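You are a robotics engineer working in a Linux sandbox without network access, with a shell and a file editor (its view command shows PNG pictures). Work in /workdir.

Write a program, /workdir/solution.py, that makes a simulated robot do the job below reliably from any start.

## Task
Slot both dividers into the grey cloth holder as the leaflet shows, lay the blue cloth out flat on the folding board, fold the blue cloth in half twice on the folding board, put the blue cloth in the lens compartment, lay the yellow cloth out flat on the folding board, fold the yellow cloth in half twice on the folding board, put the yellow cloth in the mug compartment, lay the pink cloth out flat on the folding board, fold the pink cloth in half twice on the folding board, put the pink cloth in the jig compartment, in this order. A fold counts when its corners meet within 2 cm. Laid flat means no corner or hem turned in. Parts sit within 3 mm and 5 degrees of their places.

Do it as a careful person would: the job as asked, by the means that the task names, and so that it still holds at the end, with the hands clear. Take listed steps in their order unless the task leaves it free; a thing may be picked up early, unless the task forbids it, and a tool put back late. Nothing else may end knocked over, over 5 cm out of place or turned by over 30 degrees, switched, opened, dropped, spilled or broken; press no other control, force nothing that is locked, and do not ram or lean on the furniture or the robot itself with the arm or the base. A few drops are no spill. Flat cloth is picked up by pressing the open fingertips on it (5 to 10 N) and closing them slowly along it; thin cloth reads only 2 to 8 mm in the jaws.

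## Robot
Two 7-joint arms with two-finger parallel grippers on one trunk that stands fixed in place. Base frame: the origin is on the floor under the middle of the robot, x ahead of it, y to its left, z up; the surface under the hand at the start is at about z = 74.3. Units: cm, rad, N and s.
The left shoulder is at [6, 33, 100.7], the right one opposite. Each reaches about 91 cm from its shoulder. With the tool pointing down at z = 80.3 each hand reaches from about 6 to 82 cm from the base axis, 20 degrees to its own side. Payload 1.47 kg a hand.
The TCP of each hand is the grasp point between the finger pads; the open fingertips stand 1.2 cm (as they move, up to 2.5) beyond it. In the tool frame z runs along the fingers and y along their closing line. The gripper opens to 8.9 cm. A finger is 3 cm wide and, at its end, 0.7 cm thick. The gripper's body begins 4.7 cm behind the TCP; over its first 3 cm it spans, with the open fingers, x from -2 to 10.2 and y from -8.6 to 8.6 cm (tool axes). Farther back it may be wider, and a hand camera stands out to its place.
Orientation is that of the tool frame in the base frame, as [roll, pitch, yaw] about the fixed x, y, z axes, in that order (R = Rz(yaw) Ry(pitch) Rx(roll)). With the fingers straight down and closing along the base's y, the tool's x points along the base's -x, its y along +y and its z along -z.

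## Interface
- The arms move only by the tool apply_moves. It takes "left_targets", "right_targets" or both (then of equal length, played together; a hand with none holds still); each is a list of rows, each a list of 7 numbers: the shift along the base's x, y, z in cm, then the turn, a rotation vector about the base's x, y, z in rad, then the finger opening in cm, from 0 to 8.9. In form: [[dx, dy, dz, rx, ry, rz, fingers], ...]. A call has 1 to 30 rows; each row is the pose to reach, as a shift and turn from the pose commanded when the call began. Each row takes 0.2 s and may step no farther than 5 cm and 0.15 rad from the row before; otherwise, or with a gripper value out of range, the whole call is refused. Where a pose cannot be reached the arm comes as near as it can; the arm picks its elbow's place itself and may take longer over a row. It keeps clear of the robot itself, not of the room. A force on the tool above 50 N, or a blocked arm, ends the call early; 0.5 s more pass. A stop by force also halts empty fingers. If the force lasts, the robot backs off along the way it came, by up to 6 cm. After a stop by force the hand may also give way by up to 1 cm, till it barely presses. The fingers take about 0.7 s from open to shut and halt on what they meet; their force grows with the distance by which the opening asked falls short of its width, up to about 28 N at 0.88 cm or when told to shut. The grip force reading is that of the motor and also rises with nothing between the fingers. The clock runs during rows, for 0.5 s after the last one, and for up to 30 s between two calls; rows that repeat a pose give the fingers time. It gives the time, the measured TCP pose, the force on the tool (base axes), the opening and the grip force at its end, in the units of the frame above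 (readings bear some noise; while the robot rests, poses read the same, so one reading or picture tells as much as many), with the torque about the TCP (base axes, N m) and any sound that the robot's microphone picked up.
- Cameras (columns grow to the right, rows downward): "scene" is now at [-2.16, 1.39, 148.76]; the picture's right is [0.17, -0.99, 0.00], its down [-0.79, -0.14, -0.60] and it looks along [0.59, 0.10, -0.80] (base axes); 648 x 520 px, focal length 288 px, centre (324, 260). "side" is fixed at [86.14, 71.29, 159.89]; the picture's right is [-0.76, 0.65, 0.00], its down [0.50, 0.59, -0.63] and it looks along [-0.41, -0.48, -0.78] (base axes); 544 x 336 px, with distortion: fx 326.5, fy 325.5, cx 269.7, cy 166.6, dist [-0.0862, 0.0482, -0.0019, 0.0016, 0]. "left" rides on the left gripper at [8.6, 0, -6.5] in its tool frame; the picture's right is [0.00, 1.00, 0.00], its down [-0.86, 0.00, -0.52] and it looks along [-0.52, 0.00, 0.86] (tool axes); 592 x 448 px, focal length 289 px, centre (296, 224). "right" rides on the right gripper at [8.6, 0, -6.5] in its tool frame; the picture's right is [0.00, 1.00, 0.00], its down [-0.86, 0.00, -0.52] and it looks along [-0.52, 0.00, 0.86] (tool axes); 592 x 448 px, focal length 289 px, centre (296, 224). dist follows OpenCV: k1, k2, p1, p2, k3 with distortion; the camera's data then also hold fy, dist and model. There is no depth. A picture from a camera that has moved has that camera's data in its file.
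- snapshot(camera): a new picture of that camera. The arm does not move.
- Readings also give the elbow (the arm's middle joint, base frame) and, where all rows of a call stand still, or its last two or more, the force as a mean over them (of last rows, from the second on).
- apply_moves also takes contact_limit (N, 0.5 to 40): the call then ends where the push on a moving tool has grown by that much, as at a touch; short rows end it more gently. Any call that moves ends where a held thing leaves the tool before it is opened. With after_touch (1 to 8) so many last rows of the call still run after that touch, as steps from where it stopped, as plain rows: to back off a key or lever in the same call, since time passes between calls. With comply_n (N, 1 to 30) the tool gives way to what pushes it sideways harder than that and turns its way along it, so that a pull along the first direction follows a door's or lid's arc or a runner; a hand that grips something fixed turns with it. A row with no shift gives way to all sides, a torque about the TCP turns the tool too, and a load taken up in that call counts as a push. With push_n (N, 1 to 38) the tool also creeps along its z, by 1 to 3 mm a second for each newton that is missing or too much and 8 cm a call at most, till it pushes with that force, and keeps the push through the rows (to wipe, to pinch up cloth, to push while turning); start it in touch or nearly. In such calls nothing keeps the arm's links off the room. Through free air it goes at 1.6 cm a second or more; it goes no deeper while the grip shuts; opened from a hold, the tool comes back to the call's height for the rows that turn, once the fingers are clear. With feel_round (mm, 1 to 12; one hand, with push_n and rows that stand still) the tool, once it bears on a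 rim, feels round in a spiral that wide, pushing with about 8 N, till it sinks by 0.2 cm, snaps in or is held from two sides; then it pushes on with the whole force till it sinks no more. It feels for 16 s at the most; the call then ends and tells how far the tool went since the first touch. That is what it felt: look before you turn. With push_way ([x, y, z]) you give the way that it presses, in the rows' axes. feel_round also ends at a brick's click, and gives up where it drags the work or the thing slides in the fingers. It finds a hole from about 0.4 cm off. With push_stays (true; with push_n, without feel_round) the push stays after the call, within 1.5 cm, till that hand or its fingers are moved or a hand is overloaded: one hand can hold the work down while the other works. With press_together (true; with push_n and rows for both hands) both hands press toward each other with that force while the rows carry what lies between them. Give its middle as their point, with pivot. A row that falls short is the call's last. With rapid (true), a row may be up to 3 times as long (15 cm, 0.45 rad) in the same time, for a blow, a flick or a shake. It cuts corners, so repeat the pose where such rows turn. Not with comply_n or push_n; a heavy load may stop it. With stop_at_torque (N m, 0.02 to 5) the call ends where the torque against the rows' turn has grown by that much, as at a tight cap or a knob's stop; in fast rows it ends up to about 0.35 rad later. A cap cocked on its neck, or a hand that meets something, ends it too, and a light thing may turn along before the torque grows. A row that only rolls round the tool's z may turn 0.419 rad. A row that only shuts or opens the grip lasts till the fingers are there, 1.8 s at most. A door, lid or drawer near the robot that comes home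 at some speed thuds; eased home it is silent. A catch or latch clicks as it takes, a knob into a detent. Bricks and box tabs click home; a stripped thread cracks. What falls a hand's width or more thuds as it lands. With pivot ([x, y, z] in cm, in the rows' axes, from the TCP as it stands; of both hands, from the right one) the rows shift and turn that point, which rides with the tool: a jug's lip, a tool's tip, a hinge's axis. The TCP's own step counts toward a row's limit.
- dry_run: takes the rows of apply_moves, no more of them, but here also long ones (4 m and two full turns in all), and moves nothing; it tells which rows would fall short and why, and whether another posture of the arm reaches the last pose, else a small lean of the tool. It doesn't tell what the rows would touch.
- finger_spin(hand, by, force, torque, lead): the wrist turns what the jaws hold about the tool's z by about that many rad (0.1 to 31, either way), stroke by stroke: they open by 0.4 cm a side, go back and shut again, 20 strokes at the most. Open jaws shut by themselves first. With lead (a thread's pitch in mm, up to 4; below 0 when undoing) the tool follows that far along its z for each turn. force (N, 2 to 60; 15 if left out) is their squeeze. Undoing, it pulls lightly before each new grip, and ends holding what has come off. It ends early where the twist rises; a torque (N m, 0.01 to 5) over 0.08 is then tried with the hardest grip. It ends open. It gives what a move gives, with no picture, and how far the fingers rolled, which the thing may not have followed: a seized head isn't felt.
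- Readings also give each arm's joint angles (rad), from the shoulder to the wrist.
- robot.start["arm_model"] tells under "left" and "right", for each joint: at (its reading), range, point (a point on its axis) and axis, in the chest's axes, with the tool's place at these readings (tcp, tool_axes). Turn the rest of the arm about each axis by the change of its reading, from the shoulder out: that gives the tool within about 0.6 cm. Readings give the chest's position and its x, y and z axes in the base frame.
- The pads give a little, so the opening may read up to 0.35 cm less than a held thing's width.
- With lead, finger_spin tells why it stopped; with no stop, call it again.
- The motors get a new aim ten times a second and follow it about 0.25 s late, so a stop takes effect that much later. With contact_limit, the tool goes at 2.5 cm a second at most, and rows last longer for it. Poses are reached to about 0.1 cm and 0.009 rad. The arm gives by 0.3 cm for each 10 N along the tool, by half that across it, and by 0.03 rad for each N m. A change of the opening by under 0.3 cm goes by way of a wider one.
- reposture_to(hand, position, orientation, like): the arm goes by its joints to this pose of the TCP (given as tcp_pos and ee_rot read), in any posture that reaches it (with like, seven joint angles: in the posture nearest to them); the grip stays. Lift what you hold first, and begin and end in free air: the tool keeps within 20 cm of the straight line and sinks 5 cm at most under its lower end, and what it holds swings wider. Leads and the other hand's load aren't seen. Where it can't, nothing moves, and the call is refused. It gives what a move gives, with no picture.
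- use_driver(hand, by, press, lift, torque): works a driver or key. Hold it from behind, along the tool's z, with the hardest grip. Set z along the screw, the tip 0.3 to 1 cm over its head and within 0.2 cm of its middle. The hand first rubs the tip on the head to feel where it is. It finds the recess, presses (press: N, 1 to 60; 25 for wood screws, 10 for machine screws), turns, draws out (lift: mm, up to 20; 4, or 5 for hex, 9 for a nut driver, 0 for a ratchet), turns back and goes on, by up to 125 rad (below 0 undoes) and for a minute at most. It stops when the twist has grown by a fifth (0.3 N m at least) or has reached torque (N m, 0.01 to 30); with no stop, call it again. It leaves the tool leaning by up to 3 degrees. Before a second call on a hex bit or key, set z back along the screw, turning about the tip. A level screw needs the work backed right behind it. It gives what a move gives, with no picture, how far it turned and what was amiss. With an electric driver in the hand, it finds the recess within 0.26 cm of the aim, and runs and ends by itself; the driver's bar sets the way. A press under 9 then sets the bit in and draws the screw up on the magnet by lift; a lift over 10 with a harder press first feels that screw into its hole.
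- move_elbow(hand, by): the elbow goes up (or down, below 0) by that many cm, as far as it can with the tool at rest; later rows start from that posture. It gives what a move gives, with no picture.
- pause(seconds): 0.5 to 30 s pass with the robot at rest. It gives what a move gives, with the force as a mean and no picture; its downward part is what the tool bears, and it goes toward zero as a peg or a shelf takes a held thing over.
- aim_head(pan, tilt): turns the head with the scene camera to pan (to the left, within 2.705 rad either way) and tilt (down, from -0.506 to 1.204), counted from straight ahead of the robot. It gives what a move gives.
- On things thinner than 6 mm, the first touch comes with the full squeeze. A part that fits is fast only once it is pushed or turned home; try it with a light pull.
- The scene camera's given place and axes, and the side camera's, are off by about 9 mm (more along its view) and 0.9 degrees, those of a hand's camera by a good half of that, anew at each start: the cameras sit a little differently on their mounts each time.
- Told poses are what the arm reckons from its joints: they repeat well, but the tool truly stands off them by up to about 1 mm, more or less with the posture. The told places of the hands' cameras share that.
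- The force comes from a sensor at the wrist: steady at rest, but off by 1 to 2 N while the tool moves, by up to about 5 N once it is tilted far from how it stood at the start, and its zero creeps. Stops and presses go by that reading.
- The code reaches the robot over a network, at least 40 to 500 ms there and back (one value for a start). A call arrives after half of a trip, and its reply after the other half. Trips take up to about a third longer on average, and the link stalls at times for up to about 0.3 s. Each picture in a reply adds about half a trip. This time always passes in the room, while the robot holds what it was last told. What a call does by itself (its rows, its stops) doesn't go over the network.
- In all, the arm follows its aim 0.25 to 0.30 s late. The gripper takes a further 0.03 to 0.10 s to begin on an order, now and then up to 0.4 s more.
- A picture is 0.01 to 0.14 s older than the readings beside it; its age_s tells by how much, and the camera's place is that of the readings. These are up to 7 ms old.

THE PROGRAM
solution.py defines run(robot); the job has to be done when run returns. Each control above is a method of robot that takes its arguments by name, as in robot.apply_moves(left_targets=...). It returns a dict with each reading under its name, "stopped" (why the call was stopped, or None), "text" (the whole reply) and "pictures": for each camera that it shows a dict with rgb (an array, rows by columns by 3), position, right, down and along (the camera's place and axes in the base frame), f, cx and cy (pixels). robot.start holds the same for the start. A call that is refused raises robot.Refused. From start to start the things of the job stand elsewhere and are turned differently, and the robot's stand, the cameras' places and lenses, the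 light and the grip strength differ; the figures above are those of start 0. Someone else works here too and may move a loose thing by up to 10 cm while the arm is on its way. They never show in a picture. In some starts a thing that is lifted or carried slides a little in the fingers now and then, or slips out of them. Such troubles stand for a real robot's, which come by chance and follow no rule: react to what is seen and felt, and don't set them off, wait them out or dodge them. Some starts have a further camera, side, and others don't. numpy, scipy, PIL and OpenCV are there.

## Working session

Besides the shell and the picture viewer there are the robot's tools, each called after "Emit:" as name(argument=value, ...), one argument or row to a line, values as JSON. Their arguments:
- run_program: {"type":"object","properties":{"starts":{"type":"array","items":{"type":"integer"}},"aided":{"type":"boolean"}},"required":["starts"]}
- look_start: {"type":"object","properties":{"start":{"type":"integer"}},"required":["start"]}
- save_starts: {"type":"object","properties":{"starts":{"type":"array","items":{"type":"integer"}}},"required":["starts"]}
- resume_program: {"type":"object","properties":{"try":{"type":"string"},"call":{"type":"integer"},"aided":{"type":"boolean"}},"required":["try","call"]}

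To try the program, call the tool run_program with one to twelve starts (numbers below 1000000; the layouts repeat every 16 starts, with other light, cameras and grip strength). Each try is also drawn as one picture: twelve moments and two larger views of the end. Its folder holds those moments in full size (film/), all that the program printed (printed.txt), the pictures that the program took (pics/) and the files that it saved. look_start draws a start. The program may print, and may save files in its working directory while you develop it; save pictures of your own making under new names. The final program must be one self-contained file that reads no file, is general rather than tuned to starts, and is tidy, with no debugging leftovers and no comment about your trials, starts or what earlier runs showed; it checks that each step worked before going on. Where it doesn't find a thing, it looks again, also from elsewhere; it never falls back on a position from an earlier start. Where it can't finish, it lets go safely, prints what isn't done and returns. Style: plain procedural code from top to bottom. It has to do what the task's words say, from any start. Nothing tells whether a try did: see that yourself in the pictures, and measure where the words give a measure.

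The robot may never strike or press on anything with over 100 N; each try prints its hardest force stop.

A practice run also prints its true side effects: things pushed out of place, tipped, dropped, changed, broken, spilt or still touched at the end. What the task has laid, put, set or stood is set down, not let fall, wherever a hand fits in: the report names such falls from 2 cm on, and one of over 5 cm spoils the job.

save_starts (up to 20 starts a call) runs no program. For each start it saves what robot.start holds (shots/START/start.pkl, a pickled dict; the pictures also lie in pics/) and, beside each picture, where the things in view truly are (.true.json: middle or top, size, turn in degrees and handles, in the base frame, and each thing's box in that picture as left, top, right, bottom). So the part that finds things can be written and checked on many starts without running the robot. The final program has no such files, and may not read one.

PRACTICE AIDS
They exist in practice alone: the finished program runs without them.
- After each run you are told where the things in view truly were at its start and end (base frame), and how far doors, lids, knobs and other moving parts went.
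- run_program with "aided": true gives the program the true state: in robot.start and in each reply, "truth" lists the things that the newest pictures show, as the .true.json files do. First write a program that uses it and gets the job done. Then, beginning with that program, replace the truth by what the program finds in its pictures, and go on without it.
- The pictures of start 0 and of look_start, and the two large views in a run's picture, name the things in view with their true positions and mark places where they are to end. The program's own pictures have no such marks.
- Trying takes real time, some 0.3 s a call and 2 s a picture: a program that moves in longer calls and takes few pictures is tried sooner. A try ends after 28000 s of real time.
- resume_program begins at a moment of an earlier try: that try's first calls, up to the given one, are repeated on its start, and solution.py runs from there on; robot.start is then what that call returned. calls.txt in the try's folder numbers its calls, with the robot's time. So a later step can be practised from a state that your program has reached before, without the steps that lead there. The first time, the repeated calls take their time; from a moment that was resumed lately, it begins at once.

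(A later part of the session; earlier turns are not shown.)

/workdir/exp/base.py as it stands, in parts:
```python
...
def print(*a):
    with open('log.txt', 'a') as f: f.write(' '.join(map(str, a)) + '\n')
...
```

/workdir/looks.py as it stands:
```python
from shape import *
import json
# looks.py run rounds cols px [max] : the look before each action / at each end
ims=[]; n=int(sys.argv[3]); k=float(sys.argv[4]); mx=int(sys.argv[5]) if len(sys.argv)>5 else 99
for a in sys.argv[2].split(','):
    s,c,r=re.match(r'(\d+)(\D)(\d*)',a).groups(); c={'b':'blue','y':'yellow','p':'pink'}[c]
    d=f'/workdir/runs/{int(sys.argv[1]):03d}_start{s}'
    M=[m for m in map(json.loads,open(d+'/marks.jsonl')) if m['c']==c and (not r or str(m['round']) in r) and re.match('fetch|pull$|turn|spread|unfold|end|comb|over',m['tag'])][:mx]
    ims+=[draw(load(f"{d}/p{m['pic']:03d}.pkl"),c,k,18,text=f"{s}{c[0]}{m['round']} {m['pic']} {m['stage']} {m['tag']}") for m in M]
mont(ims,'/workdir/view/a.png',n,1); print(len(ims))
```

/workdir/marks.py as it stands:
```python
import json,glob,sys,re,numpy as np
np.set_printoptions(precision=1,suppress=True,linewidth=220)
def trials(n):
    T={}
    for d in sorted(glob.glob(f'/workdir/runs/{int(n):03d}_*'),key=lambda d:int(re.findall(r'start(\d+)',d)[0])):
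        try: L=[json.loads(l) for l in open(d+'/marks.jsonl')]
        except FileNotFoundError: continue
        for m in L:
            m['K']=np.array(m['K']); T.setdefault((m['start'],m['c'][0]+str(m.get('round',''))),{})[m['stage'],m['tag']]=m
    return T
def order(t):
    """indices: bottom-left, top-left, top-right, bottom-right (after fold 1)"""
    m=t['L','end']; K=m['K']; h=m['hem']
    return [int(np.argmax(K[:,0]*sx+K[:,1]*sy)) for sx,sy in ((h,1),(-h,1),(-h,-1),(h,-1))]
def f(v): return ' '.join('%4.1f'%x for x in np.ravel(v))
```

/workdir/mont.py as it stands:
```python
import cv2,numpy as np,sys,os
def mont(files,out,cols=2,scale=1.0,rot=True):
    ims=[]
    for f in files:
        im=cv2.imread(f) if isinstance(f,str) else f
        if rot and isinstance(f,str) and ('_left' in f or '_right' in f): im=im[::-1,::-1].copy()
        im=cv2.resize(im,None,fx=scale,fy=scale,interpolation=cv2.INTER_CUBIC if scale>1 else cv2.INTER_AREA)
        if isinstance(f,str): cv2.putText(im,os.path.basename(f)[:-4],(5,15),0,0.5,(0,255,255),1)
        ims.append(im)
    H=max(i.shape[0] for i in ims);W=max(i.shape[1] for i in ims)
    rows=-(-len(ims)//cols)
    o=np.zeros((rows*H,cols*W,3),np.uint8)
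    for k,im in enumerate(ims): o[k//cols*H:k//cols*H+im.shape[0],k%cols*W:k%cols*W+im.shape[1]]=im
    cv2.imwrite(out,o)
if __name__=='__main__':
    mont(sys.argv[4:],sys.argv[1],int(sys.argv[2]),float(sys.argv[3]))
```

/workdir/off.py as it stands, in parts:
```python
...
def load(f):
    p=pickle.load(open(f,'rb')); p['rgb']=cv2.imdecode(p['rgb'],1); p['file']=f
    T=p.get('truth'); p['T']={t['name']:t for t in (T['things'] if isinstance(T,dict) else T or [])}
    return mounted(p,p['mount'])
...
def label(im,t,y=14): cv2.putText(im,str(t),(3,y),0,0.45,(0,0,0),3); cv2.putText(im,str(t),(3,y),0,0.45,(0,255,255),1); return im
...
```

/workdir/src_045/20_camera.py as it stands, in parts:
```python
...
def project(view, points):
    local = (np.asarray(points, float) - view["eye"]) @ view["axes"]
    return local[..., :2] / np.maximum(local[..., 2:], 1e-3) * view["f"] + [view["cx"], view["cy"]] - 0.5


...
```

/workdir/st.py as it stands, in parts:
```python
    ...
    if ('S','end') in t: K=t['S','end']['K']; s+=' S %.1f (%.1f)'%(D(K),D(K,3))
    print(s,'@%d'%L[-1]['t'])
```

Emit:
run_program(
  starts=[0,1,2,3,4,5,6,7,10,13,14,15],
  aided=true,
)

```text
start 0: the program ran to its end; ended at 582 s after 276 calls; force stops 0; side effects: none; picture: runs/046_start0/film.png
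truly, at the start (base frame, cm): green divider middle [69.0, 13.5, 76.6], turned -90.0 degrees; orange divider middle [73.0, 13.5, 76.6], turned -90.0 degrees; blue cloth middle [42.8, 45.5, 75.4], its own corners [[47.9, 37.5, 75.8], [54.5, 53.0, 74.2], [35.3, 55.5, 74.1], [33.3, 38.0, 74.4]], 47% lying open; folding board top [50.0, 13.5, 74.3], turned 90.0 degrees; lens compartment top [43.9, -14.9, 74.4], turned 90.0 degrees; yellow cloth middle [54.8, 43.5, 75.5], its own corners [[49.5, 34.4, 74.1], [58.7, 34.6, 74.1], [60.0, 50.8, 74.1], [49.6, 49.2, 74.1]], 31% lying open; mug compartment top [43.9, -32.1, 74.4], turned 90.0 degrees; pink cloth middle [71.1, 47.4, 75.2], its own corners [[81.6, 38.5, 74.7], [78.9, 58.6, 74.1], [64.4, 56.0, 74.1], [61.1, 38.3, 74.1]], 51% lying open; jig compartment top [61.1, -14.9, 74.4], turned 90.0 degrees
truly, at the end (base frame, cm): green divider middle [69.0, 13.5, 76.6], turned -90.0 degrees; orange divider middle [73.0, 13.5, 76.6], turned -90.0 degrees; blue cloth middle [38.4, 0.4, 75.1], its own corners [[53.8, -5.0, 74.2], [45.1, 1.7, 74.4], [32.6, 15.0, 74.1], [30.5, -7.3, 74.1]], 42% lying open; folding board top [50.0, 13.5, 74.3], turned 90.0 degrees; lens compartment top [43.9, -14.9, 74.4], turned 90.0 degrees; yellow cloth middle [49.8, 13.1, 74.6], its own corners [[38.5, -0.8, 76.3], [62.1, 0.7, 74.4], [61.9, 26.1, 74.4], [36.4, 24.8, 74.4]], 98% lying open; mug compartment top [43.9, -32.1, 74.4], turned 90.0 degrees; pink cloth middle [71.1, 47.2, 75.2], its own corners [[81.7, 38.4, 74.6], [78.9, 58.6, 74.1], [64.4, 56.1, 74.1], [62.2, 36.6, 74.1]], 53% lying open; jig compartment top [61.1, -14.9, 74.4], turned 90.0 degrees; leaflet middle [88.6, 15.2, 87.3], turned -96.0 degrees
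Stopped, as time. Not done: lay out, fold and stow the yellow cloth; lay out, fold and stow the pink cloth

start 1: the program ran to its end; ended at 536 s after 258 calls; force stops 0; side effects: none; picture: runs/046_start1/film.png
truly, at the start (base frame, cm): green divider middle [69.0, -1.5, 76.6], turned -90.0 degrees; orange divider middle [77.2, 0.7, 76.2], turned -89.0 degrees; blue cloth middle [42.3, 26.6, 75.4], its own corners [[49.4, 18.3, 74.1], [53.6, 33.0, 77.0], [33.2, 36.2, 74.1], [31.7, 15.2, 74.2]], 53% lying open; folding board top [50.0, -1.5, 74.3], turned 90.0 degrees; lens compartment top [43.9, -29.9, 74.4], turned 90.0 degrees; yellow cloth middle [54.8, 28.6, 75.5], its own corners [[49.1, 19.6, 74.1], [58.7, 19.6, 74.1], [60.0, 35.8, 74.1], [49.7, 34.2, 74.1]], 31% lying open; mug compartment top [43.9, -47.1, 74.4], turned 90.0 degrees; pink cloth middle [73.4, 33.4, 74.1], its own corners [[85.0, 18.2, 74.1], [88.5, 44.0, 74.2], [62.5, 47.7, 74.1], [59.8, 22.5, 76.7]], 100% lying open; jig compartment top [61.1, -29.9, 74.4], turned 90.0 degrees
truly, at the end (base frame, cm): green divider middle [69.0, -1.5, 76.6], turned -90.0 degrees; orange divider middle [77.2, 0.7, 76.2], turned -89.0 degrees; blue cloth middle [44.5, -30.8, 75.0], its own corners [[38.2, -25.7, 75.3], [38.6, -25.2, 75.0], [37.9, -24.6, 74.7], [38.6, -23.9, 74.5]], 28% lying open; folding board top [50.0, -1.5, 74.3], turned 90.0 degrees; lens compartment top [43.9, -29.9, 74.4], turned 90.0 degrees; yellow cloth middle [48.5, -1.6, 74.9], its own corners [[42.1, 11.5, 74.7], [54.3, -6.6, 74.4], [57.0, -14.0, 74.4], [51.7, 9.1, 74.5]], 52% lying open; mug compartment top [43.9, -47.1, 74.4], turned 90.0 degrees; pink cloth middle [73.4, 33.3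, 74.1], its own corners [[85.0, 18.2, 74.1], [88.5, 44.0, 74.2], [62.5, 47.8, 74.1], [59.1, 22.1, 74.2]], 100% lying open; jig compartment top [61.1, -29.9, 74.4], turned 90.0 degrees; leaflet middle [90.1, -2.8, 87.3], turned -87.0 degrees
Stopped, as time. Not done: lay out, fold and stow the yellow cloth; lay out, fold and stow the pink cloth

start 2: the program ran to its end; ended at 546 s after 265 calls; force stops 0; side effects: none; picture: runs/046_start2/film.png
truly, at the start (base frame, cm): green divider middle [59.0, -21.5, 76.6], turned -90.0 degrees; orange divider middle [63.0, -21.5, 76.6], turned -90.0 degrees; blue cloth middle [33.3, 11.3, 75.5], its own corners [[40.1, 2.5, 77.0], [45.5, 19.4, 74.2], [25.6, 20.7, 74.1], [27.1, 0.8, 74.3]], 44% lying open; folding board top [40.0, -21.5, 74.3], turned 90.0 degrees; lens compartment top [33.9, -49.9, 74.4], turned 90.0 degrees; yellow cloth middle [44.8, 8.5, 75.5], its own corners [[39.1, -0.5, 74.1], [48.6, -0.4, 74.1], [50.0, 15.8, 74.1], [39.6, 14.1, 74.1]], 31% lying open; mug compartment top [33.9, -67.1, 74.4], turned 90.0 degrees; pink cloth middle [63.1, 11.5, 74.2], its own corners [[75.2, -3.1, 74.1], [77.8, 22.6, 74.2], [51.7, 25.6, 74.1], [49.7, 0.0, 76.1]], 100% lying open; jig compartment top [51.1, -49.9, 74.4], turned 90.0 degrees; leaflet middle [75.1, -25.8, 87.3], turned -92.0 degrees
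truly, at the end (base frame, cm): green divider middle [59.0, -21.5, 76.6], turned -90.0 degrees; orange divider middle [63.0, -21.5, 76.6], turned -90.0 degrees; blue cloth middle [34.5, -50.4, 75.5], its own corners [[28.7, -45.5, 74.5], [28.9, -48.9, 74.5], [28.0, -49.5, 74.5], [29.8, -50.0, 74.5]], 24% lying open; folding board top [40.0, -21.5, 74.3], turned 90.0 degrees; lens compartment top [33.9, -49.9, 74.4], turned 90.0 degrees; yellow cloth middle [37.1, -22.1, 74.8], its own corners [[30.3, -35.7, 74.9], [47.2, -28.8, 74.5], [48.2, -8.6, 74.4], [29.6, -16.3, 74.5]], 73% lying open; mug compartment top [33.9, -67.1, 74.4], turned 90.0 degrees; pink cloth middle [63.1, 11.5, 74.1], its own corners [[75.2, -3.1, 74.1], [77.8, 22.6, 74.2], [51.7, 25.6, 74.1], [49.3, -0.2, 74.5]], 100% lying open; jig compartment top [51.1, -49.9, 74.4], turned 90.0 degrees
Stopped, as time. Not done: lay out, fold and stow the yellow cloth; lay out, fold and stow the pink cloth

start 3: the program ran to its end; ended at 530 s after 238 calls; force stops 0; side effects: none; picture: runs/046_start3/film.png
truly, at the start (base frame, cm): green divider middle [69.0, 13.5, 76.6], turned -90.0 degrees; orange divider middle [73.0, 13.5, 76.6], turned -90.0 degrees; blue cloth middle [42.8, 45.9, 75.4], its own corners [[47.7, 38.7, 76.7], [53.7, 54.8, 75.2], [37.6, 56.3, 75.1], [38.0, 34.4, 74.3]], 50% lying open; folding board top [50.0, 13.5, 74.3], turned 90.0 degrees; lens compartment top [43.9, -14.9, 74.4], turned 90.0 degrees; yellow cloth middle [54.8, 43.5, 75.5], its own corners [[49.6, 34.4, 74.1], [58.7, 34.6, 74.1], [60.0, 50.8, 74.1], [49.6, 49.2, 74.1]], 31% lying open; mug compartment top [43.9, -32.1, 74.4], turned 90.0 degrees; pink cloth middle [70.2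, 43.5, 75.2], its own corners [[80.6, 34.5, 74.7], [76.8, 54.3, 74.1], [62.3, 52.9, 74.1], [60.2, 34.3, 74.1]], 51% lying open; jig compartment top [61.1, -14.9, 74.4], turned 90.0 degrees
truly, at the end (base frame, cm): green divider middle [69.0, 13.5, 76.6], turned -90.0 degrees; orange divider middle [73.0, 13.5, 76.6], turned -90.0 degrees; blue cloth middle [60.7, -33.5, 77.1], its own corners [[54.4, -30.1, 74.5], [54.9, -34.2, 74.5], [68.8, -31.0, 74.6], [68.8, -32.2, 74.5]], 21% lying open; folding board top [50.0, 13.5, 74.3], turned 90.0 degrees; lens compartment top [43.9, -14.9, 74.4], turned 90.0 degrees; yellow cloth middle [48.9, 11.2, 75.0], its own corners [[42.2, 0.1, 74.4], [52.2, -2.4, 74.4], [62.3, 21.6, 74.4], [42.6, 17.9, 74.5]], 62% lying open; mug compartment top [43.9, -32.1, 74.4], turned 90.0 degrees; pink cloth middle [70.1, 43.5, 75.2], its own corners [[80.7, 34.5, 74.7], [76.8, 54.3, 74.1], [61.0, 53.1, 74.1], [60.6, 32.9, 74.1]], 54% lying open; jig compartment top [61.1, -14.9, 74.4], turned 90.0 degrees
Stopped, as time. Not done: lay out, fold and stow the yellow cloth; lay out, fold and stow the pink cloth

start 4: the program ran to its end; ended at 538 s after 255 calls; force stops 0; side effects: none; picture: runs/046_start4/film.png
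truly, at the start (base frame, cm): green divider middle [64.0, -6.5, 76.6], turned -90.0 degrees; orange divider middle [67.9, -6.8, 76.6], turned -90.0 degrees; blue cloth middle [35.3, 20.9, 75.2], its own corners [[38.3, 11.7, 74.1], [44.9, 29.6, 76.2], [28.0, 30.6, 74.1], [25.9, 11.8, 74.3]], 50% lying open; folding board top [45.0, -6.5, 74.3], turned 90.0 degrees; lens compartment top [38.9, -34.9, 74.4], turned 90.0 degrees; yellow cloth middle [49.8, 23.5, 75.5], its own corners [[44.6, 14.4, 74.1], [53.7, 14.6, 74.1], [55.0, 30.8, 74.1], [44.6, 29.2, 74.1]], 31% lying open; mug compartment top [38.9, -52.1, 74.4], turned 90.0 degrees; pink cloth middle [69.0, 25.9, 74.1], its own corners [[83.0, 12.9, 74.1], [82.2, 38.8, 74.2], [55.9, 38.3, 74.1], [56.7, 12.6, 74.2]], 100% lying open; jig compartment top [56.1, -34.9, 74.4], turned 90.0 degrees; leaflet middle [82.6, -12.2, 87.3], turned -94.0 degrees
truly, at the end (base frame, cm): green divider middle [64.0, -6.5, 76.6], turned -90.0 degrees; orange divider middle [67.9, -6.8, 76.6], turned -90.0 degrees; blue cloth middle [55.6, -51.7, 76.9], its own corners [[47.9, -50.2, 74.7], [61.9, -52.3, 75.0], [58.0, -47.5, 74.5], [52.2, -49.9, 74.5]], 27% lying open; folding board top [45.0, -6.5, 74.3], turned 90.0 degrees; lens compartment top [38.9, -34.9, 74.4], turned 90.0 degrees; yellow cloth middle [45.3, -6.9, 74.6], its own corners [[34.4, -21.6, 74.4], [56.8, -17.4, 74.4], [57.0, 6.2, 74.4], [31.8, 4.3, 74.4]], 93% lying open; mug compartment top [38.9, -52.1, 74.4], turned 90.0 degrees; pink cloth middle [69.0, 25.8, 74.1], its own corners [[83.0, 12.9, 74.1], [82.2, 38.8, 74.2], [55.9, 38.3, 74.1], [56.9, 12.3, 74.2]], 100% lying open; jig compartment top [56.1, -34.9, 74.4], turned 90.0 degrees; leaflet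 middle [82.6, -12.2, 87.3], turned -94.0 degrees
Stopped, as time. Not done: lay out, fold and stow the yellow cloth; lay out, fold and stow the pink cloth

start 5: the program ran to its end; ended at 572 s after 259 calls; force stops 0; side effects: none; picture: runs/046_start5/film.png
truly, at the start (base frame, cm): green divider middle [64.0, 3.5, 76.6], turned -90.0 degrees; orange divider middle [68.0, 3.5, 76.6], turned -90.0 degrees; blue cloth middle [35.7, 30.3, 75.4], its own corners [[42.7, 25.4, 74.1], [43.9, 39.5, 76.7], [27.9, 39.1, 74.1], [29.2, 20.8, 74.1]], 44% lying open; folding board top [45.0, 3.5, 74.3], turned 90.0 degrees; lens compartment top [38.9, -24.9, 74.4], turned 90.0 degrees; yellow cloth middle [49.8, 33.5, 75.5], its own corners [[44.1, 24.5, 74.1], [53.7, 24.6, 74.1], [55.0, 40.8, 74.1], [44.6, 39.2, 74.1]], 31% lying open; mug compartment top [38.9, -42.1, 74.4], turned 90.0 degrees; pink cloth middle [65.0, 32.4, 75.5], its own corners [[60.4, 24.2, 74.1], [67.0, 21.6, 74.2], [68.9, 42.7, 74.3], [59.6, 39.9, 74.1]], 32% lying open; jig compartment top [56.1, -24.9, 74.4], turned 90.0 degrees; leaflet middle [82.9, -2.6, 87.3], turned -90.0 degrees
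truly, at the end (base frame, cm): green divider middle [64.0, 3.5, 76.6], turned -90.0 degrees; orange divider middle [68.0, 3.5, 76.6], turned -90.0 degrees; blue cloth middle [39.6, -25.5, 75.0], its own corners [[32.8, -20.0, 75.2], [33.6, -20.5, 74.9], [33.9, -18.3, 74.6], [34.5, -19.3, 75.7]], 28% lying open; folding board top [45.0, 3.5, 74.3], turned 90.0 degrees; lens compartment top [38.9, -24.9, 74.4], turned 90.0 degrees; yellow cloth middle [44.5, 4.0, 74.5], its own corners [[31.7, 17.3, 74.4], [36.4, -3.2, 74.4], [57.0, -8.8, 74.4], [57.1, 16.2, 74.4]], 98% lying open; mug compartment top [38.9, -42.1, 74.4], turned 90.0 degrees; pink cloth middle [64.9, 32.3, 75.5], its own corners [[61.2, 23.8, 74.1], [67.0, 21.5, 74.2], [69.0, 42.7, 74.3], [59.7, 39.9, 74.1]], 32% lying open; jig compartment top [56.1, -24.9, 74.4], turned 90.0 degrees; leaflet middle [82.9, -2.6, 87.3], turned -90.0 degrees
Stopped, as time. Not done: lay out, fold and stow the yellow cloth; lay out, fold and stow the pink cloth

start 6: the program ran to its end; ended at 538 s after 236 calls; force stops 0; side effects: none; picture: runs/046_start6/film.png
truly, at the start (base frame, cm): green divider middle [69.0, 3.5, 76.6], turned -90.0 degrees; orange divider middle [73.0, 3.5, 76.6], turned -90.0 degrees; blue cloth middle [42.0, 37.3, 75.3], its own corners [[48.7, 29.5, 74.1], [53.2, 46.7, 74.4], [34.3, 47.0, 76.3], [33.0, 29.3, 74.4]], 50% lying open; folding board top [50.0, 3.5, 74.3], turned 90.0 degrees; lens compartment top [43.9, -24.9, 74.4], turned 90.0 degrees; yellow cloth middle [54.8, 33.5, 75.5], its own corners [[49.1, 24.5, 74.1], [58.7, 24.6, 74.1], [60.0, 40.8, 74.1], [49.6, 39.2, 74.1]], 31% lying open; mug compartment top [43.9, -42.1, 74.4],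 turned 90.0 degrees; pink cloth middle [73.8, 37.6, 75.2], its own corners [[82.4, 28.5, 74.1], [82.2, 48.0, 74.1], [66.2, 46.8, 74.1], [63.6, 29.1, 74.1]], 50% lying open; jig compartment top [61.1, -24.9, 74.4], turned 90.0 degrees
truly, at the end (base frame, cm): green divider middle [69.0, 3.5, 76.6], turned -90.0 degrees; orange divider middle [73.0, 3.5, 76.6], turned -90.0 degrees; blue cloth middle [44.1, -25.9, 74.9], its own corners [[37.9, -19.4, 75.2], [37.6, -20.1, 74.8], [38.1, -20.0, 74.7], [38.2, -19.9, 74.5]], 27% lying open; folding board top [50.0, 3.5, 74.3], turned 90.0 degrees; lens compartment top [43.9, -24.9, 74.4], turned 90.0 degrees; yellow cloth middle [50.6, 3.2, 74.5], its own corners [[39.0, -11.0, 74.4], [62.7, -8.7, 74.4], [62.6, 16.1, 74.4], [37.3, 14.8, 74.4]], 97% lying open; mug compartment top [43.9, -42.1, 74.4], turned 90.0 degrees; pink cloth middle [73.8, 37.6, 75.2], its own corners [[82.4, 28.5, 74.1], [82.2, 48.0, 74.1], [66.2, 46.8, 74.1], [63.6, 29.0, 74.1]], 51% lying open; jig compartment top [61.1, -24.9, 74.4], turned 90.0 degrees; leaflet middle [89.3, 7.5, 87.3], turned -89.0 degrees
Stopped, as time. Not done: lay out, fold and stow the yellow cloth; lay out, fold and stow the pink cloth

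start 7: the program ran to its end; ended at 534 s after 236 calls; force stops 0; side effects: none; picture: runs/046_start7/film.png
truly, at the start (base frame, cm): green divider middle [64.0, -1.5, 76.6], turned -90.0 degrees; orange divider middle [68.0, -1.5, 76.6], turned -90.0 degrees; blue cloth middle [37.6, 30.0, 75.6], its own corners [[44.1, 23.2, 76.3], [49.0, 38.5, 75.2], [30.2, 40.3, 75.3], [28.9, 19.4, 74.8]], 44% lying open; folding board top [45.0, -1.5, 74.3], turned 90.0 degrees; lens compartment top [38.9, -29.9, 74.4], turned 90.0 degrees; yellow cloth middle [49.8, 28.5, 75.5], its own corners [[44.1, 19.5, 74.1], [53.7, 19.6, 74.1], [55.0, 35.8, 74.1], [44.6, 34.2, 74.1]], 31% lying open; mug compartment top [38.9, -47.1, 74.4], turned 90.0 degrees; pink cloth middle [67.1, 31.9, 75.2], its own corners [[75.2, 23.7, 74.6], [74.8, 41.8, 74.1], [57.6, 40.5, 74.1], [57.9, 22.5, 74.1]], 47% lying open; jig compartment top [56.1, -29.9, 74.4], turned 90.0 degrees
truly, at the end (base frame, cm): green divider middle [64.0, -1.5, 76.6], turned -90.0 degrees; orange divider middle [68.0, -1.5, 76.6], turned -90.0 degrees; blue cloth middle [38.6, -30.7, 74.9], its own corners [[32.8, -24.4, 75.4], [32.2, -25.4, 75.0], [32.2, -24.9, 74.8], [32.4, -24.4, 74.5]], 26% lying open; folding board top [45.0, -1.5, 74.3], turned 90.0 degrees; lens compartment top [38.9, -29.9, 74.4], turned 90.0 degrees; yellow cloth middle [44.9, -1.6, 74.5], its own corners [[33.4, -15.6, 74.4], [57.4, -13.5, 74.4], [57.0, 11.7, 74.4], [31.3, 9.8, 74.4]], 99% lying open; mug compartment top [38.9, -47.1, 74.4], turned 90.0 degrees; pink cloth middle [67.1, 31.8, 75.2], its own corners [[75.2, 23.7, 74.6], [74.8, 41.8, 74.1], [57.5, 40.6, 74.1], [59.7, 20.6, 74.1]],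 49% lying open; jig compartment top [56.1, -29.9, 74.4], turned 90.0 degrees; leaflet middle [81.4, 4.9, 87.3], turned -89.0 degrees
Stopped, as time. Not done: lay out, fold and stow the yellow cloth; lay out, fold and stow the pink cloth

start 10: the program ran to its end; ended at 579 s after 230 calls; force stops 0; side effects: none; picture: runs/046_start10/film.png
truly, at the start (base frame, cm): green divider middle [64.0, 3.5, 76.6], turned -90.0 degrees; orange divider middle [70.3, 3.2, 76.2], turned -91.0 degrees; blue cloth middle [38.0, 36.1, 75.3], its own corners [[45.8, 27.2, 76.0], [50.5, 44.4, 74.7], [31.5, 46.6, 74.1], [31.0, 23.9, 74.8]], 52% lying open; folding board top [45.0, 3.5, 74.3], turned 90.0 degrees; lens compartment top [38.9, -24.9, 74.4], turned 90.0 degrees; yellow cloth middle [49.8, 33.5, 75.5], its own corners [[44.0, 24.5, 74.1], [53.7, 24.6, 74.1], [55.0, 40.8, 74.1], [44.6, 39.2, 74.1]], 31% lying open; mug compartment top [38.9, -42.1, 74.4], turned 90.0 degrees; pink cloth middle [65.1, 35.2, 75.3], its own corners [[73.9, 25.0, 74.1], [73.3, 45.8, 74.1], [57.2, 44.5, 74.1], [55.6, 27.6, 74.1]], 50% lying open; jig compartment top [56.1, -24.9, 74.4], turned 90.0 degrees
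truly, at the end (base frame, cm): green divider middle [64.0, 3.5, 76.6], turned -90.0 degrees; orange divider middle [70.3, 3.2, 76.2], turned -91.0 degrees; blue cloth middle [39.6, -25.5, 75.0], its own corners [[33.4, -20.6, 74.5], [33.8, -19.7, 75.1], [32.4, -20.1, 74.5], [34.2, -19.4, 74.5]], 28% lying open; folding board top [45.0, 3.5, 74.3], turned 90.0 degrees; lens compartment top [38.9, -24.9, 74.4], turned 90.0 degrees; yellow cloth middle [46.4, 1.8, 74.6], its own corners [[34.9, -12.0, 74.4], [54.9, -7.5, 74.4], [58.3, 14.0, 74.4], [33.1, 13.1, 74.4]], 91% lying open; mug compartment top [38.9, -42.1, 74.4], turned 90.0 degrees; pink cloth middle [65.0, 34.9, 75.2], its own corners [[73.9, 25.0, 74.1], [73.3, 45.8, 74.1], [56.7, 44.7, 74.1], [56.9, 24.8, 74.1]], 53% lying open; jig compartment top [56.1, -24.9, 74.4], turned 90.0 degrees; leaflet middle [82.4, 2.2, 87.3], turned -89.0 degrees
Stopped, as time. Not done: lay out, fold and stow the yellow cloth; lay out, fold and stow the pink cloth

start 13: the program ran to its end; ended at 538 s after 236 calls; force stops 0; side effects: none; picture: runs/046_start13/film.png
truly, at the start (base frame, cm): green divider middle [59.0, -31.5, 76.6], turned -90.0 degrees; orange divider middle [63.0, -31.5, 76.6], turned -90.0 degrees; blue cloth middle [34.0, 3.1, 75.6], its own corners [[41.7, -4.7, 76.8], [45.8, 12.1, 74.1], [25.0, 10.7, 75.1], [26.9, -10.1, 74.3]], 52% lying open; folding board top [40.0, -31.5, 74.3], turned 90.0 degrees; lens compartment top [33.9, -59.9, 74.4], turned 90.0 degrees; yellow cloth middle [44.8, -1.5, 75.5], its own corners [[39.0, -10.4, 74.1], [48.7, -10.4, 74.1], [50.0, 5.8, 74.1], [39.6, 4.2, 74.1]], 31% lying open; mug compartment top [33.9, -77.1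, 74.4], turned 90.0 degrees; pink cloth middle [60.9, 2.4, 75.3], its own corners [[67.2, -5.4, 75.4], [72.3, 10.6, 74.1], [51.2, 9.8, 74.4], [50.9, -7.6, 74.1]], 48% lying open; jig compartment top [51.1, -59.9, 74.4], turned 90.0 degrees; leaflet middle [79.0, -22.8, 87.3], turned -83.0 degrees
truly, at the end (base frame, cm): green divider middle [59.0, -31.5, 76.6], turned -90.0 degrees; orange divider middle [63.0, -31.5, 76.6], turned -90.0 degrees; blue cloth middle [51.9, -77.0, 76.3], its own corners [[58.1, -75.9, 74.5], [45.8, -75.0, 74.5], [42.6, -76.0, 75.6], [59.4, -78.4, 74.5]], 27% lying open; folding board top [40.0, -31.5, 74.3], turned 90.0 degrees; lens compartment top [33.9, -59.9, 74.4], turned 90.0 degrees; yellow cloth middle [36.0, -36.0, 75.1], its own corners [[28.4, -47.0, 74.4], [37.8, -49.6, 74.6], [50.5, -28.3, 74.4], [31.2, -28.9, 74.5]], 59% lying open; mug compartment top [33.9, -77.1, 74.4], turned 90.0 degrees; pink cloth middle [60.8, 2.3, 75.2], its own corners [[67.2, -5.4, 75.4], [72.3, 10.6, 74.1], [51.1, 9.8, 74.2], [50.9, -8.5, 74.1]], 50% lying open; jig compartment top [51.1, -59.9, 74.4], turned 90.0 degrees
Stopped, as time. Not done: lay out, fold and stow the yellow cloth; lay out, fold and stow the pink cloth

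start 14: the program ran to its end; ended at 579 s after 250 calls; force stops 0; side effects: none; picture: runs/046_start14/film.png
truly, at the start (base frame, cm): green divider middle [69.0, 8.5, 76.6], turned -90.0 degrees; orange divider middle [73.0, 8.5, 76.6], turned -90.0 degrees; blue cloth middle [44.8, 41.0, 75.8], its own corners [[53.0, 32.8, 74.2], [53.5, 50.0, 76.5], [38.2, 51.1, 74.1], [38.3, 29.9, 74.1]], 46% lying open; folding board top [50.0, 8.5, 74.3], turned 90.0 degrees; lens compartment top [43.9, -19.9, 74.4], turned 90.0 degrees; yellow cloth middle [54.8, 38.5, 75.5], its own corners [[49.7, 29.2, 74.1], [58.7, 29.6, 74.1], [60.0, 45.8, 74.1], [49.6, 44.2, 74.1]], 31% lying open; mug compartment top [43.9, -37.1, 74.4], turned 90.0 degrees; pink cloth middle [73.5, 41.4, 74.1], its own corners [[89.7, 31.4, 74.1], [83.7, 56.6, 74.2], [58.4, 50.8, 75.1], [63.9, 26.1, 74.2]], 100% lying open; jig compartment top [61.1, -19.9, 74.4], turned 90.0 degrees
truly, at the end (base frame, cm): green divider middle [69.0, 8.5, 76.6], turned -90.0 degrees; orange divider middle [73.0, 8.5, 76.6], turned -90.0 degrees; blue cloth middle [44.8, -20.9, 75.0], its own corners [[39.1, -14.7, 75.4], [37.4, -16.5, 74.7], [39.1, -14.5, 74.8], [39.4, -14.1, 74.5]], 28% lying open; folding board top [50.0, 8.5, 74.3], turned 90.0 degrees; lens compartment top [43.9, -19.9, 74.4], turned 90.0 degrees; yellow cloth middle [49.8, 8.6, 74.6], its own corners [[38.7, -5.4, 74.4], [62.0, -3.8, 74.4], [61.9, 21.5, 74.4], [36.2, 19.9, 74.5]], 97% lying open; mug compartment top [43.9, -37.1, 74.4], turned 90.0 degrees; pink cloth middle [73.5, 41.4, 74.1], its own corners [[89.7, 31.4, 74.1], [83.7, 56.6, 74.2], [58.3, 50.9, 74.1], [64.2, 25.9, 74.2]], 100%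 lying open; jig compartment top [61.1, -19.9, 74.4], turned 90.0 degrees; leaflet middle [87.1, 5.7, 87.3], turned -95.0 degrees
Stopped, as time. Not done: lay out, fold and stow the yellow cloth; lay out, fold and stow the pink cloth

start 15: the program ran to its end; ended at 577 s after 271 calls; force stops 0; side effects: none; picture: runs/046_start15/film.png
truly, at the start (base frame, cm): green divider middle [74.0, 2.9, 76.6], turned -90.0 degrees; orange divider middle [78.0, 3.5, 76.6], turned -90.0 degrees; blue cloth middle [50.0, 34.2, 76.0], its own corners [[56.5, 25.9, 74.1], [60.2, 42.3, 75.9], [43.0, 44.4, 76.2], [41.4, 22.9, 74.1]], 49% lying open; folding board top [55.0, 3.5, 74.3], turned 90.0 degrees; lens compartment top [48.9, -24.9, 74.4], turned 90.0 degrees; yellow cloth middle [59.8, 33.5, 75.5], its own corners [[54.3, 24.5, 74.1], [63.7, 24.6, 74.1], [65.0, 40.8, 74.1], [54.6, 39.2, 74.1]], 31% lying open; mug compartment top [48.9, -42.1, 74.4], turned 90.0 degrees; pink cloth middle [75.5, 34.7, 75.2], its own corners [[86.0, 25.6, 74.7], [84.2, 45.5, 74.1], [66.3, 43.2, 74.1], [67.4, 24.5, 74.1]], 51% lying open; jig compartment top [66.1, -24.9, 74.4], turned 90.0 degrees
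truly, at the end (base frame, cm): green divider middle [74.0, 2.9, 76.6], turned -90.0 degrees; orange divider middle [78.0, 3.5, 76.6], turned -90.0 degrees; blue cloth middle [49.6, -25.8, 74.9], its own corners [[43.4, -19.7, 74.6], [43.5, -20.4, 74.5], [43.7, -19.7, 75.5], [42.6, -19.6, 74.6]], 28% lying open; folding board top [55.0, 3.5, 74.3], turned 90.0 degrees; lens compartment top [48.9, -24.9, 74.4], turned 90.0 degrees; yellow cloth middle [57.6, 0.7, 75.0], its own corners [[43.7, -9.2, 74.4], [59.8, -7.2, 74.4], [60.2, 10.5, 74.4], [53.3, 10.1, 74.5]], 59% lying open; mug compartment top [48.9, -42.1, 74.4], turned 90.0 degrees; pink cloth middle [75.6, 34.4, 75.2], its own corners [[86.1, 25.7, 74.7], [84.2, 45.5, 74.1], [66.0, 43.1, 74.1], [70.5, 22.1, 74.1]], 53% lying open; jig compartment top [66.1, -24.9, 74.4], turned 90.0 degrees; leaflet middle [93.3, 3.6, 87.3], turned -81.0 degrees
Stopped, as time. Not done: lay out, fold and stow the yellow cloth; lay out, fold and stow the pink cloth
```

```bash
cd /workdir; python3 - <<'E'
s=open('st.py').read()
s=s.replace("print(s,'@%d'%L[-1]['t'])","print(s,'@%d'%L[-1]['t'],*[L[-1]['V'].get(k) for k in sys.argv[3:]])")
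open('st.py','w').write(s)
E
python3 st.py 046 v deep shake; grep -h '!!' runs/046_*/log.txt | sed 's/.*\[\(.*\)\] t=.*!!/\1/' | cut -c1-150 | sort | uniq -c | sort -rn | head
```

```text
  0b0 f47s63t66s73t85s86t95s97 @390 2.0 1
  0y0 f32t66s76 @573 3.6 3
  1b0 f53t94 0.98 F1  0.0  0.6 | 1.1  1.2 z0.3 F2  0.0  1.5 z1.1 D 1.5 S 1.8 (2.0) @325 3.6 1
  1y0 f28s56s47t49 @494 2.0 4
  2b0 f44t81s90 1.00 F1  0.0  1.0 | 0.8  1.6 z0.3 F2  0.3  0.4 z1.3 D 1.0 S 4.6 (4.6) @506 2.0 2
  2y0 f31    @525 3.6 4
  3b0 f50t77t81s86s76t78s78t87s87 @447 3.6 2
  3y0 f33    @508 2.0 1
  4b0 f50s86t99s99s99t99s98t99 @396 2.0 3
  4y0 f31s59 @529 3.6 1
  5b0 f44s73 1.00 F1 -0.6  0.2 | 0.7  0.5 z0.5 F2 -0.9  0.5 z1.3 D 1.4 S 2.2 (2.2) @384 3.6 3
  5y0 f32s73t95s98 @562 2.0 2
  6b0 f50t88s96 1.00 F1  0.0  0.3 |-0.2  0.6 z0.5 F2  0.2 -0.4 z0.8 D 0.7 S 0.8 (0.9) @434 2.0 4
  6y0 f32s62 @528 3.6 2
  7b0 f44t87s87 1.00 F1  0.2 -0.1 |-0.5  0.4 z0.6 F2 -0.7 -0.3 z1.1 D 1.0 S 1.2 (1.2) @426 3.6 4
  7y0 f33s73 @524 2.0 3
 10b0 f52t71s70 0.99 F1  0.2 -0.5 | 0.2  0.0 z0.3 F2 -0.5  0.0 z0.9 D 1.7 S 1.9 (1.9) @468 2.0 2
 10y0 f31s57 @567 3.6 4
 13b0 f52t75s78t88s89s98t96s97 @463 3.6 3
 13y0 f32    @514 2.0 2
 14b0 f46t88s87 1.00 F1 -0.2  0.6 | 0.1  1.3 z0.5 F2  0.4  0.7 z1.0 D 2.9 S 3.1 (3.1) @406 2.0 4
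 14y0 f33s65s97 @568 3.6 2
 15b0 f49t90s91 0.98 abort  4.9  8.6  6.8 -11.6 @249 3.6 4
 15b1        1.00 F1  0.9  0.4 | 0.6  0.5 z0.4 F2 -0.4 -1.0 z1.1 D 1.5 S 1.2 (1.4) @476 3.6 4
 15y0 f34s66 @567 2.0 3
      8 clear_cloth>rise stopped in row 3 (left hand): the held thing left the tool; the commanded pose is now the measured one
      2 dump>hover right hand out of reach, approached as far as the arm can: row 10 (row 10: joint 1 at its end (1 is at the shoulder); short by 3.7 cm and 0
      2 clear_cloth>rise stopped in row 4 (right hand): the held thing left the tool; the commanded pose is now the measured one
      2 clear_cloth>rise stopped in row 4 (left hand): the held thing left the tool; the commanded pose is now the measured one
      1 take_hem>rise right hand out of reach, approached as far as the arm can: row 1 (row 1: joint 1 at its end (1 is at the shoulder); short by 0.9 cm and 
      1 take_hem>pinch right hand out of reach, approached as far as the arm can: row 1 (row 1: joint 1 at its end (1 is at the shoulder); short by 2.8 cm and
      1 spread>shake right hand out of reach, approached as far as the arm can: row 1 (row 1: joint 1 at its end (1 is at the shoulder); short by 1.3 cm and 0
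      1 spread>shake left hand out of reach, approached as far as the arm can: row 1 (row 1: the arm is stretched; short by 4.4 cm and 0.0 rad)
      1 spread>shake left hand out of reach, approached as far as the arm can: row 1 (row 1: the arm is stretched; short by 4.3 cm and 0.0 rad)
      1 spread>shake left hand out of reach, approached as far as the arm can: row 1 (row 1: the arm is stretched; short by 4.2 cm and 0.0 rad)
```

```bash
cd /workdir; python3 looks.py 046 0b,3b,4b,13b 9 5.5 9
```

```text
33
```

View /workdir/view/a.png

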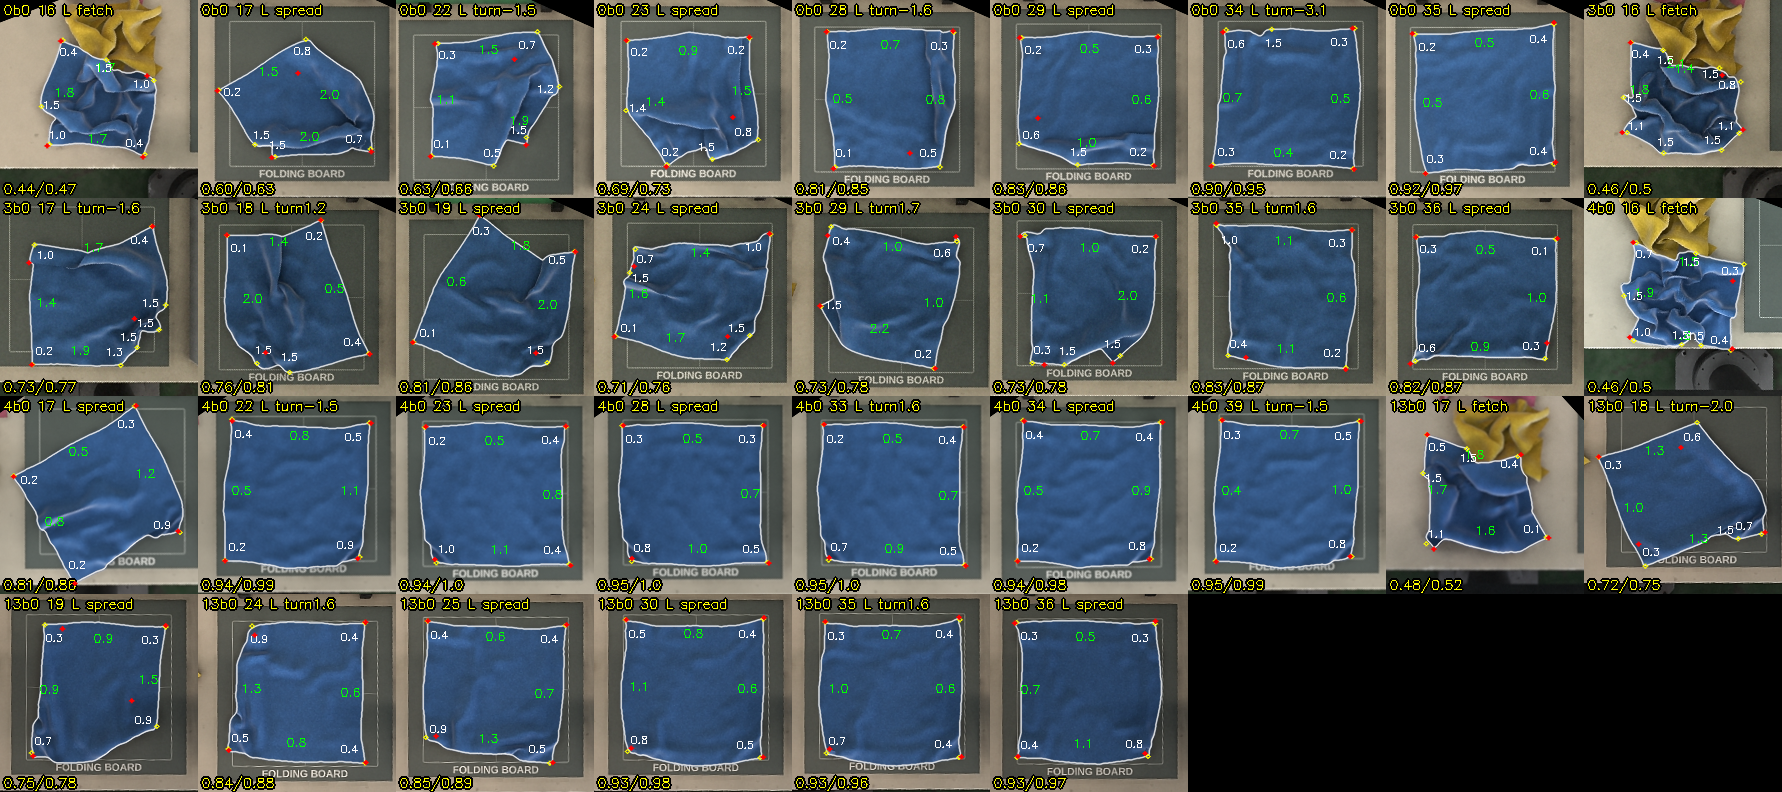

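```bash
cd /workdir; cat > hg.py <<'E'
from off import *
import json
ims=[]
for a in sys.argv[2].split(','):
    d=f'runs/{int(sys.argv[1]):03d}_start{a}'
    for m in map(json.loads,open(d+'/marks.jsonl')):
        if m['tag'] in ('hang','shaken'):
            p=load(f"{d}/p{m['pic']+(m['tag']=='hang'):03d}.pkl"); c=project(p,p['known']['board'][:3]+[-8,0,18]).astype(int)
            im=cv2.resize(p['rgb'][c[1]-70:c[1]+70,c[0]-85:c[0]+85,::-1],None,fx=1.2,fy=1.2)
            ims.append(label(im,f"{a} {m['pic']} {m['tag']} {m['V']['shake']}"))
            K=np.array(m['K']); print(a,m['pic'],m['tag'],m['V']['shake'],K[np.argsort(K[:,2])[:2]].ravel(),m['t'])
mont(ims,'view/a.png',8,1)
E
python3 hg.py 046 0,3,15,13
```

```text
0 19 hang 1 [-10.12   6.04   9.47  -6.12  -6.86  10.27] 131.6
0 21 shaken 1 [-6.82  5.44  9.47 -5.42 -6.86 10.37] 136.0
0 25 hang 1 [-12.22   8.14   8.17  -7.52  -7.96   9.27] 218.6
0 27 shaken 1 [-8.92  7.84  8.07 -5.52 -5.26  9.57] 222.9
0 31 hang 1 [-10.52  11.24   8.37 -10.62 -11.36   8.47] 302.6
0 33 shaken 1 [-10.82  12.24   7.77  -8.92 -11.96   8.47] 306.8
0 46 hang 3 [-14.02  11.04  13.17  -8.52 -12.56  14.57] 546.3
0 48 shaken 3 [-11.52  12.84  20.07  -7.72 -11.66  20.47] 548.1
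3 21 hang 2 [-7.59  8.94  8.11 -5.99 -6.46  9.31] 181.3
3 23 shaken 2 [ -8.69  -8.96   8.31 -12.09  12.24   9.21] 185.3
3 26 hang 2 [-12.09  -5.96   9.81 -10.69  15.04  15.51] 245.9
3 28 shaken 2 [-18.69  -7.96  11.71 -13.39  13.94  12.61] 249.1
3 32 hang 2 [-10.89 -10.16   8.31  -9.99   9.24  10.11] 330.1
3 34 shaken 2 [-19.09  -9.96  10.11 -20.89   9.14  12.81] 333.4
3 38 hang 2 [ -8.79  11.64   8.21  -8.49 -10.76   8.61] 418.3
3 40 shaken 2 [-15.39  11.74   8.61 -16.39 -10.56   9.31] 421.5
15 20 hang 4 [ -6.57 -11.2    8.51 -10.17  11.3    9.61] 147.3
15 22 shaken 4 [ -1.47 -10.3   10.11  -4.57  11.1   10.31] 150.8
15 27 hang 4 [ -8.67 -11.5    7.41 -12.57  11.    10.11] 219.2
15 29 shaken 4 [ -5.27 -12.4    8.21  -3.57  10.3   10.41] 222.7
15 49 hang 3 [ -8.07 -12.6   14.91  -7.27   7.5   18.41] 537.8
15 51 shaken 3 [ -6.97 -12.4   14.41  -7.27   5.9   17.61] 542.3
13 21 hang 3 [ -6.99 -10.57  14.23 -11.49  11.73  14.93] 188.7
13 23 shaken 3 [-11.59   7.43  16.93  -5.29  -6.77  21.33] 190.5
13 27 hang 3 [-11.59 -10.87  11.83  -9.59  11.13  14.83] 277.6
13 29 shaken 3 [-10.79   7.83  17.43  -7.69 -14.47  19.73] 279.4
13 32 hang 3 [-13.49 -12.97  13.33 -12.09  10.43  14.33] 343.1
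13 34 shaken 3 [-10.89   6.93  17.63  -6.99 -13.87  20.73] 345.1
13 38 hang 3 [ -8.19  11.33  13.33  -8.49 -10.57  14.13] 432.8
13 40 shaken 3 [ -9.89   7.13  15.73  -6.79 -12.37  21.63] 434.6
```

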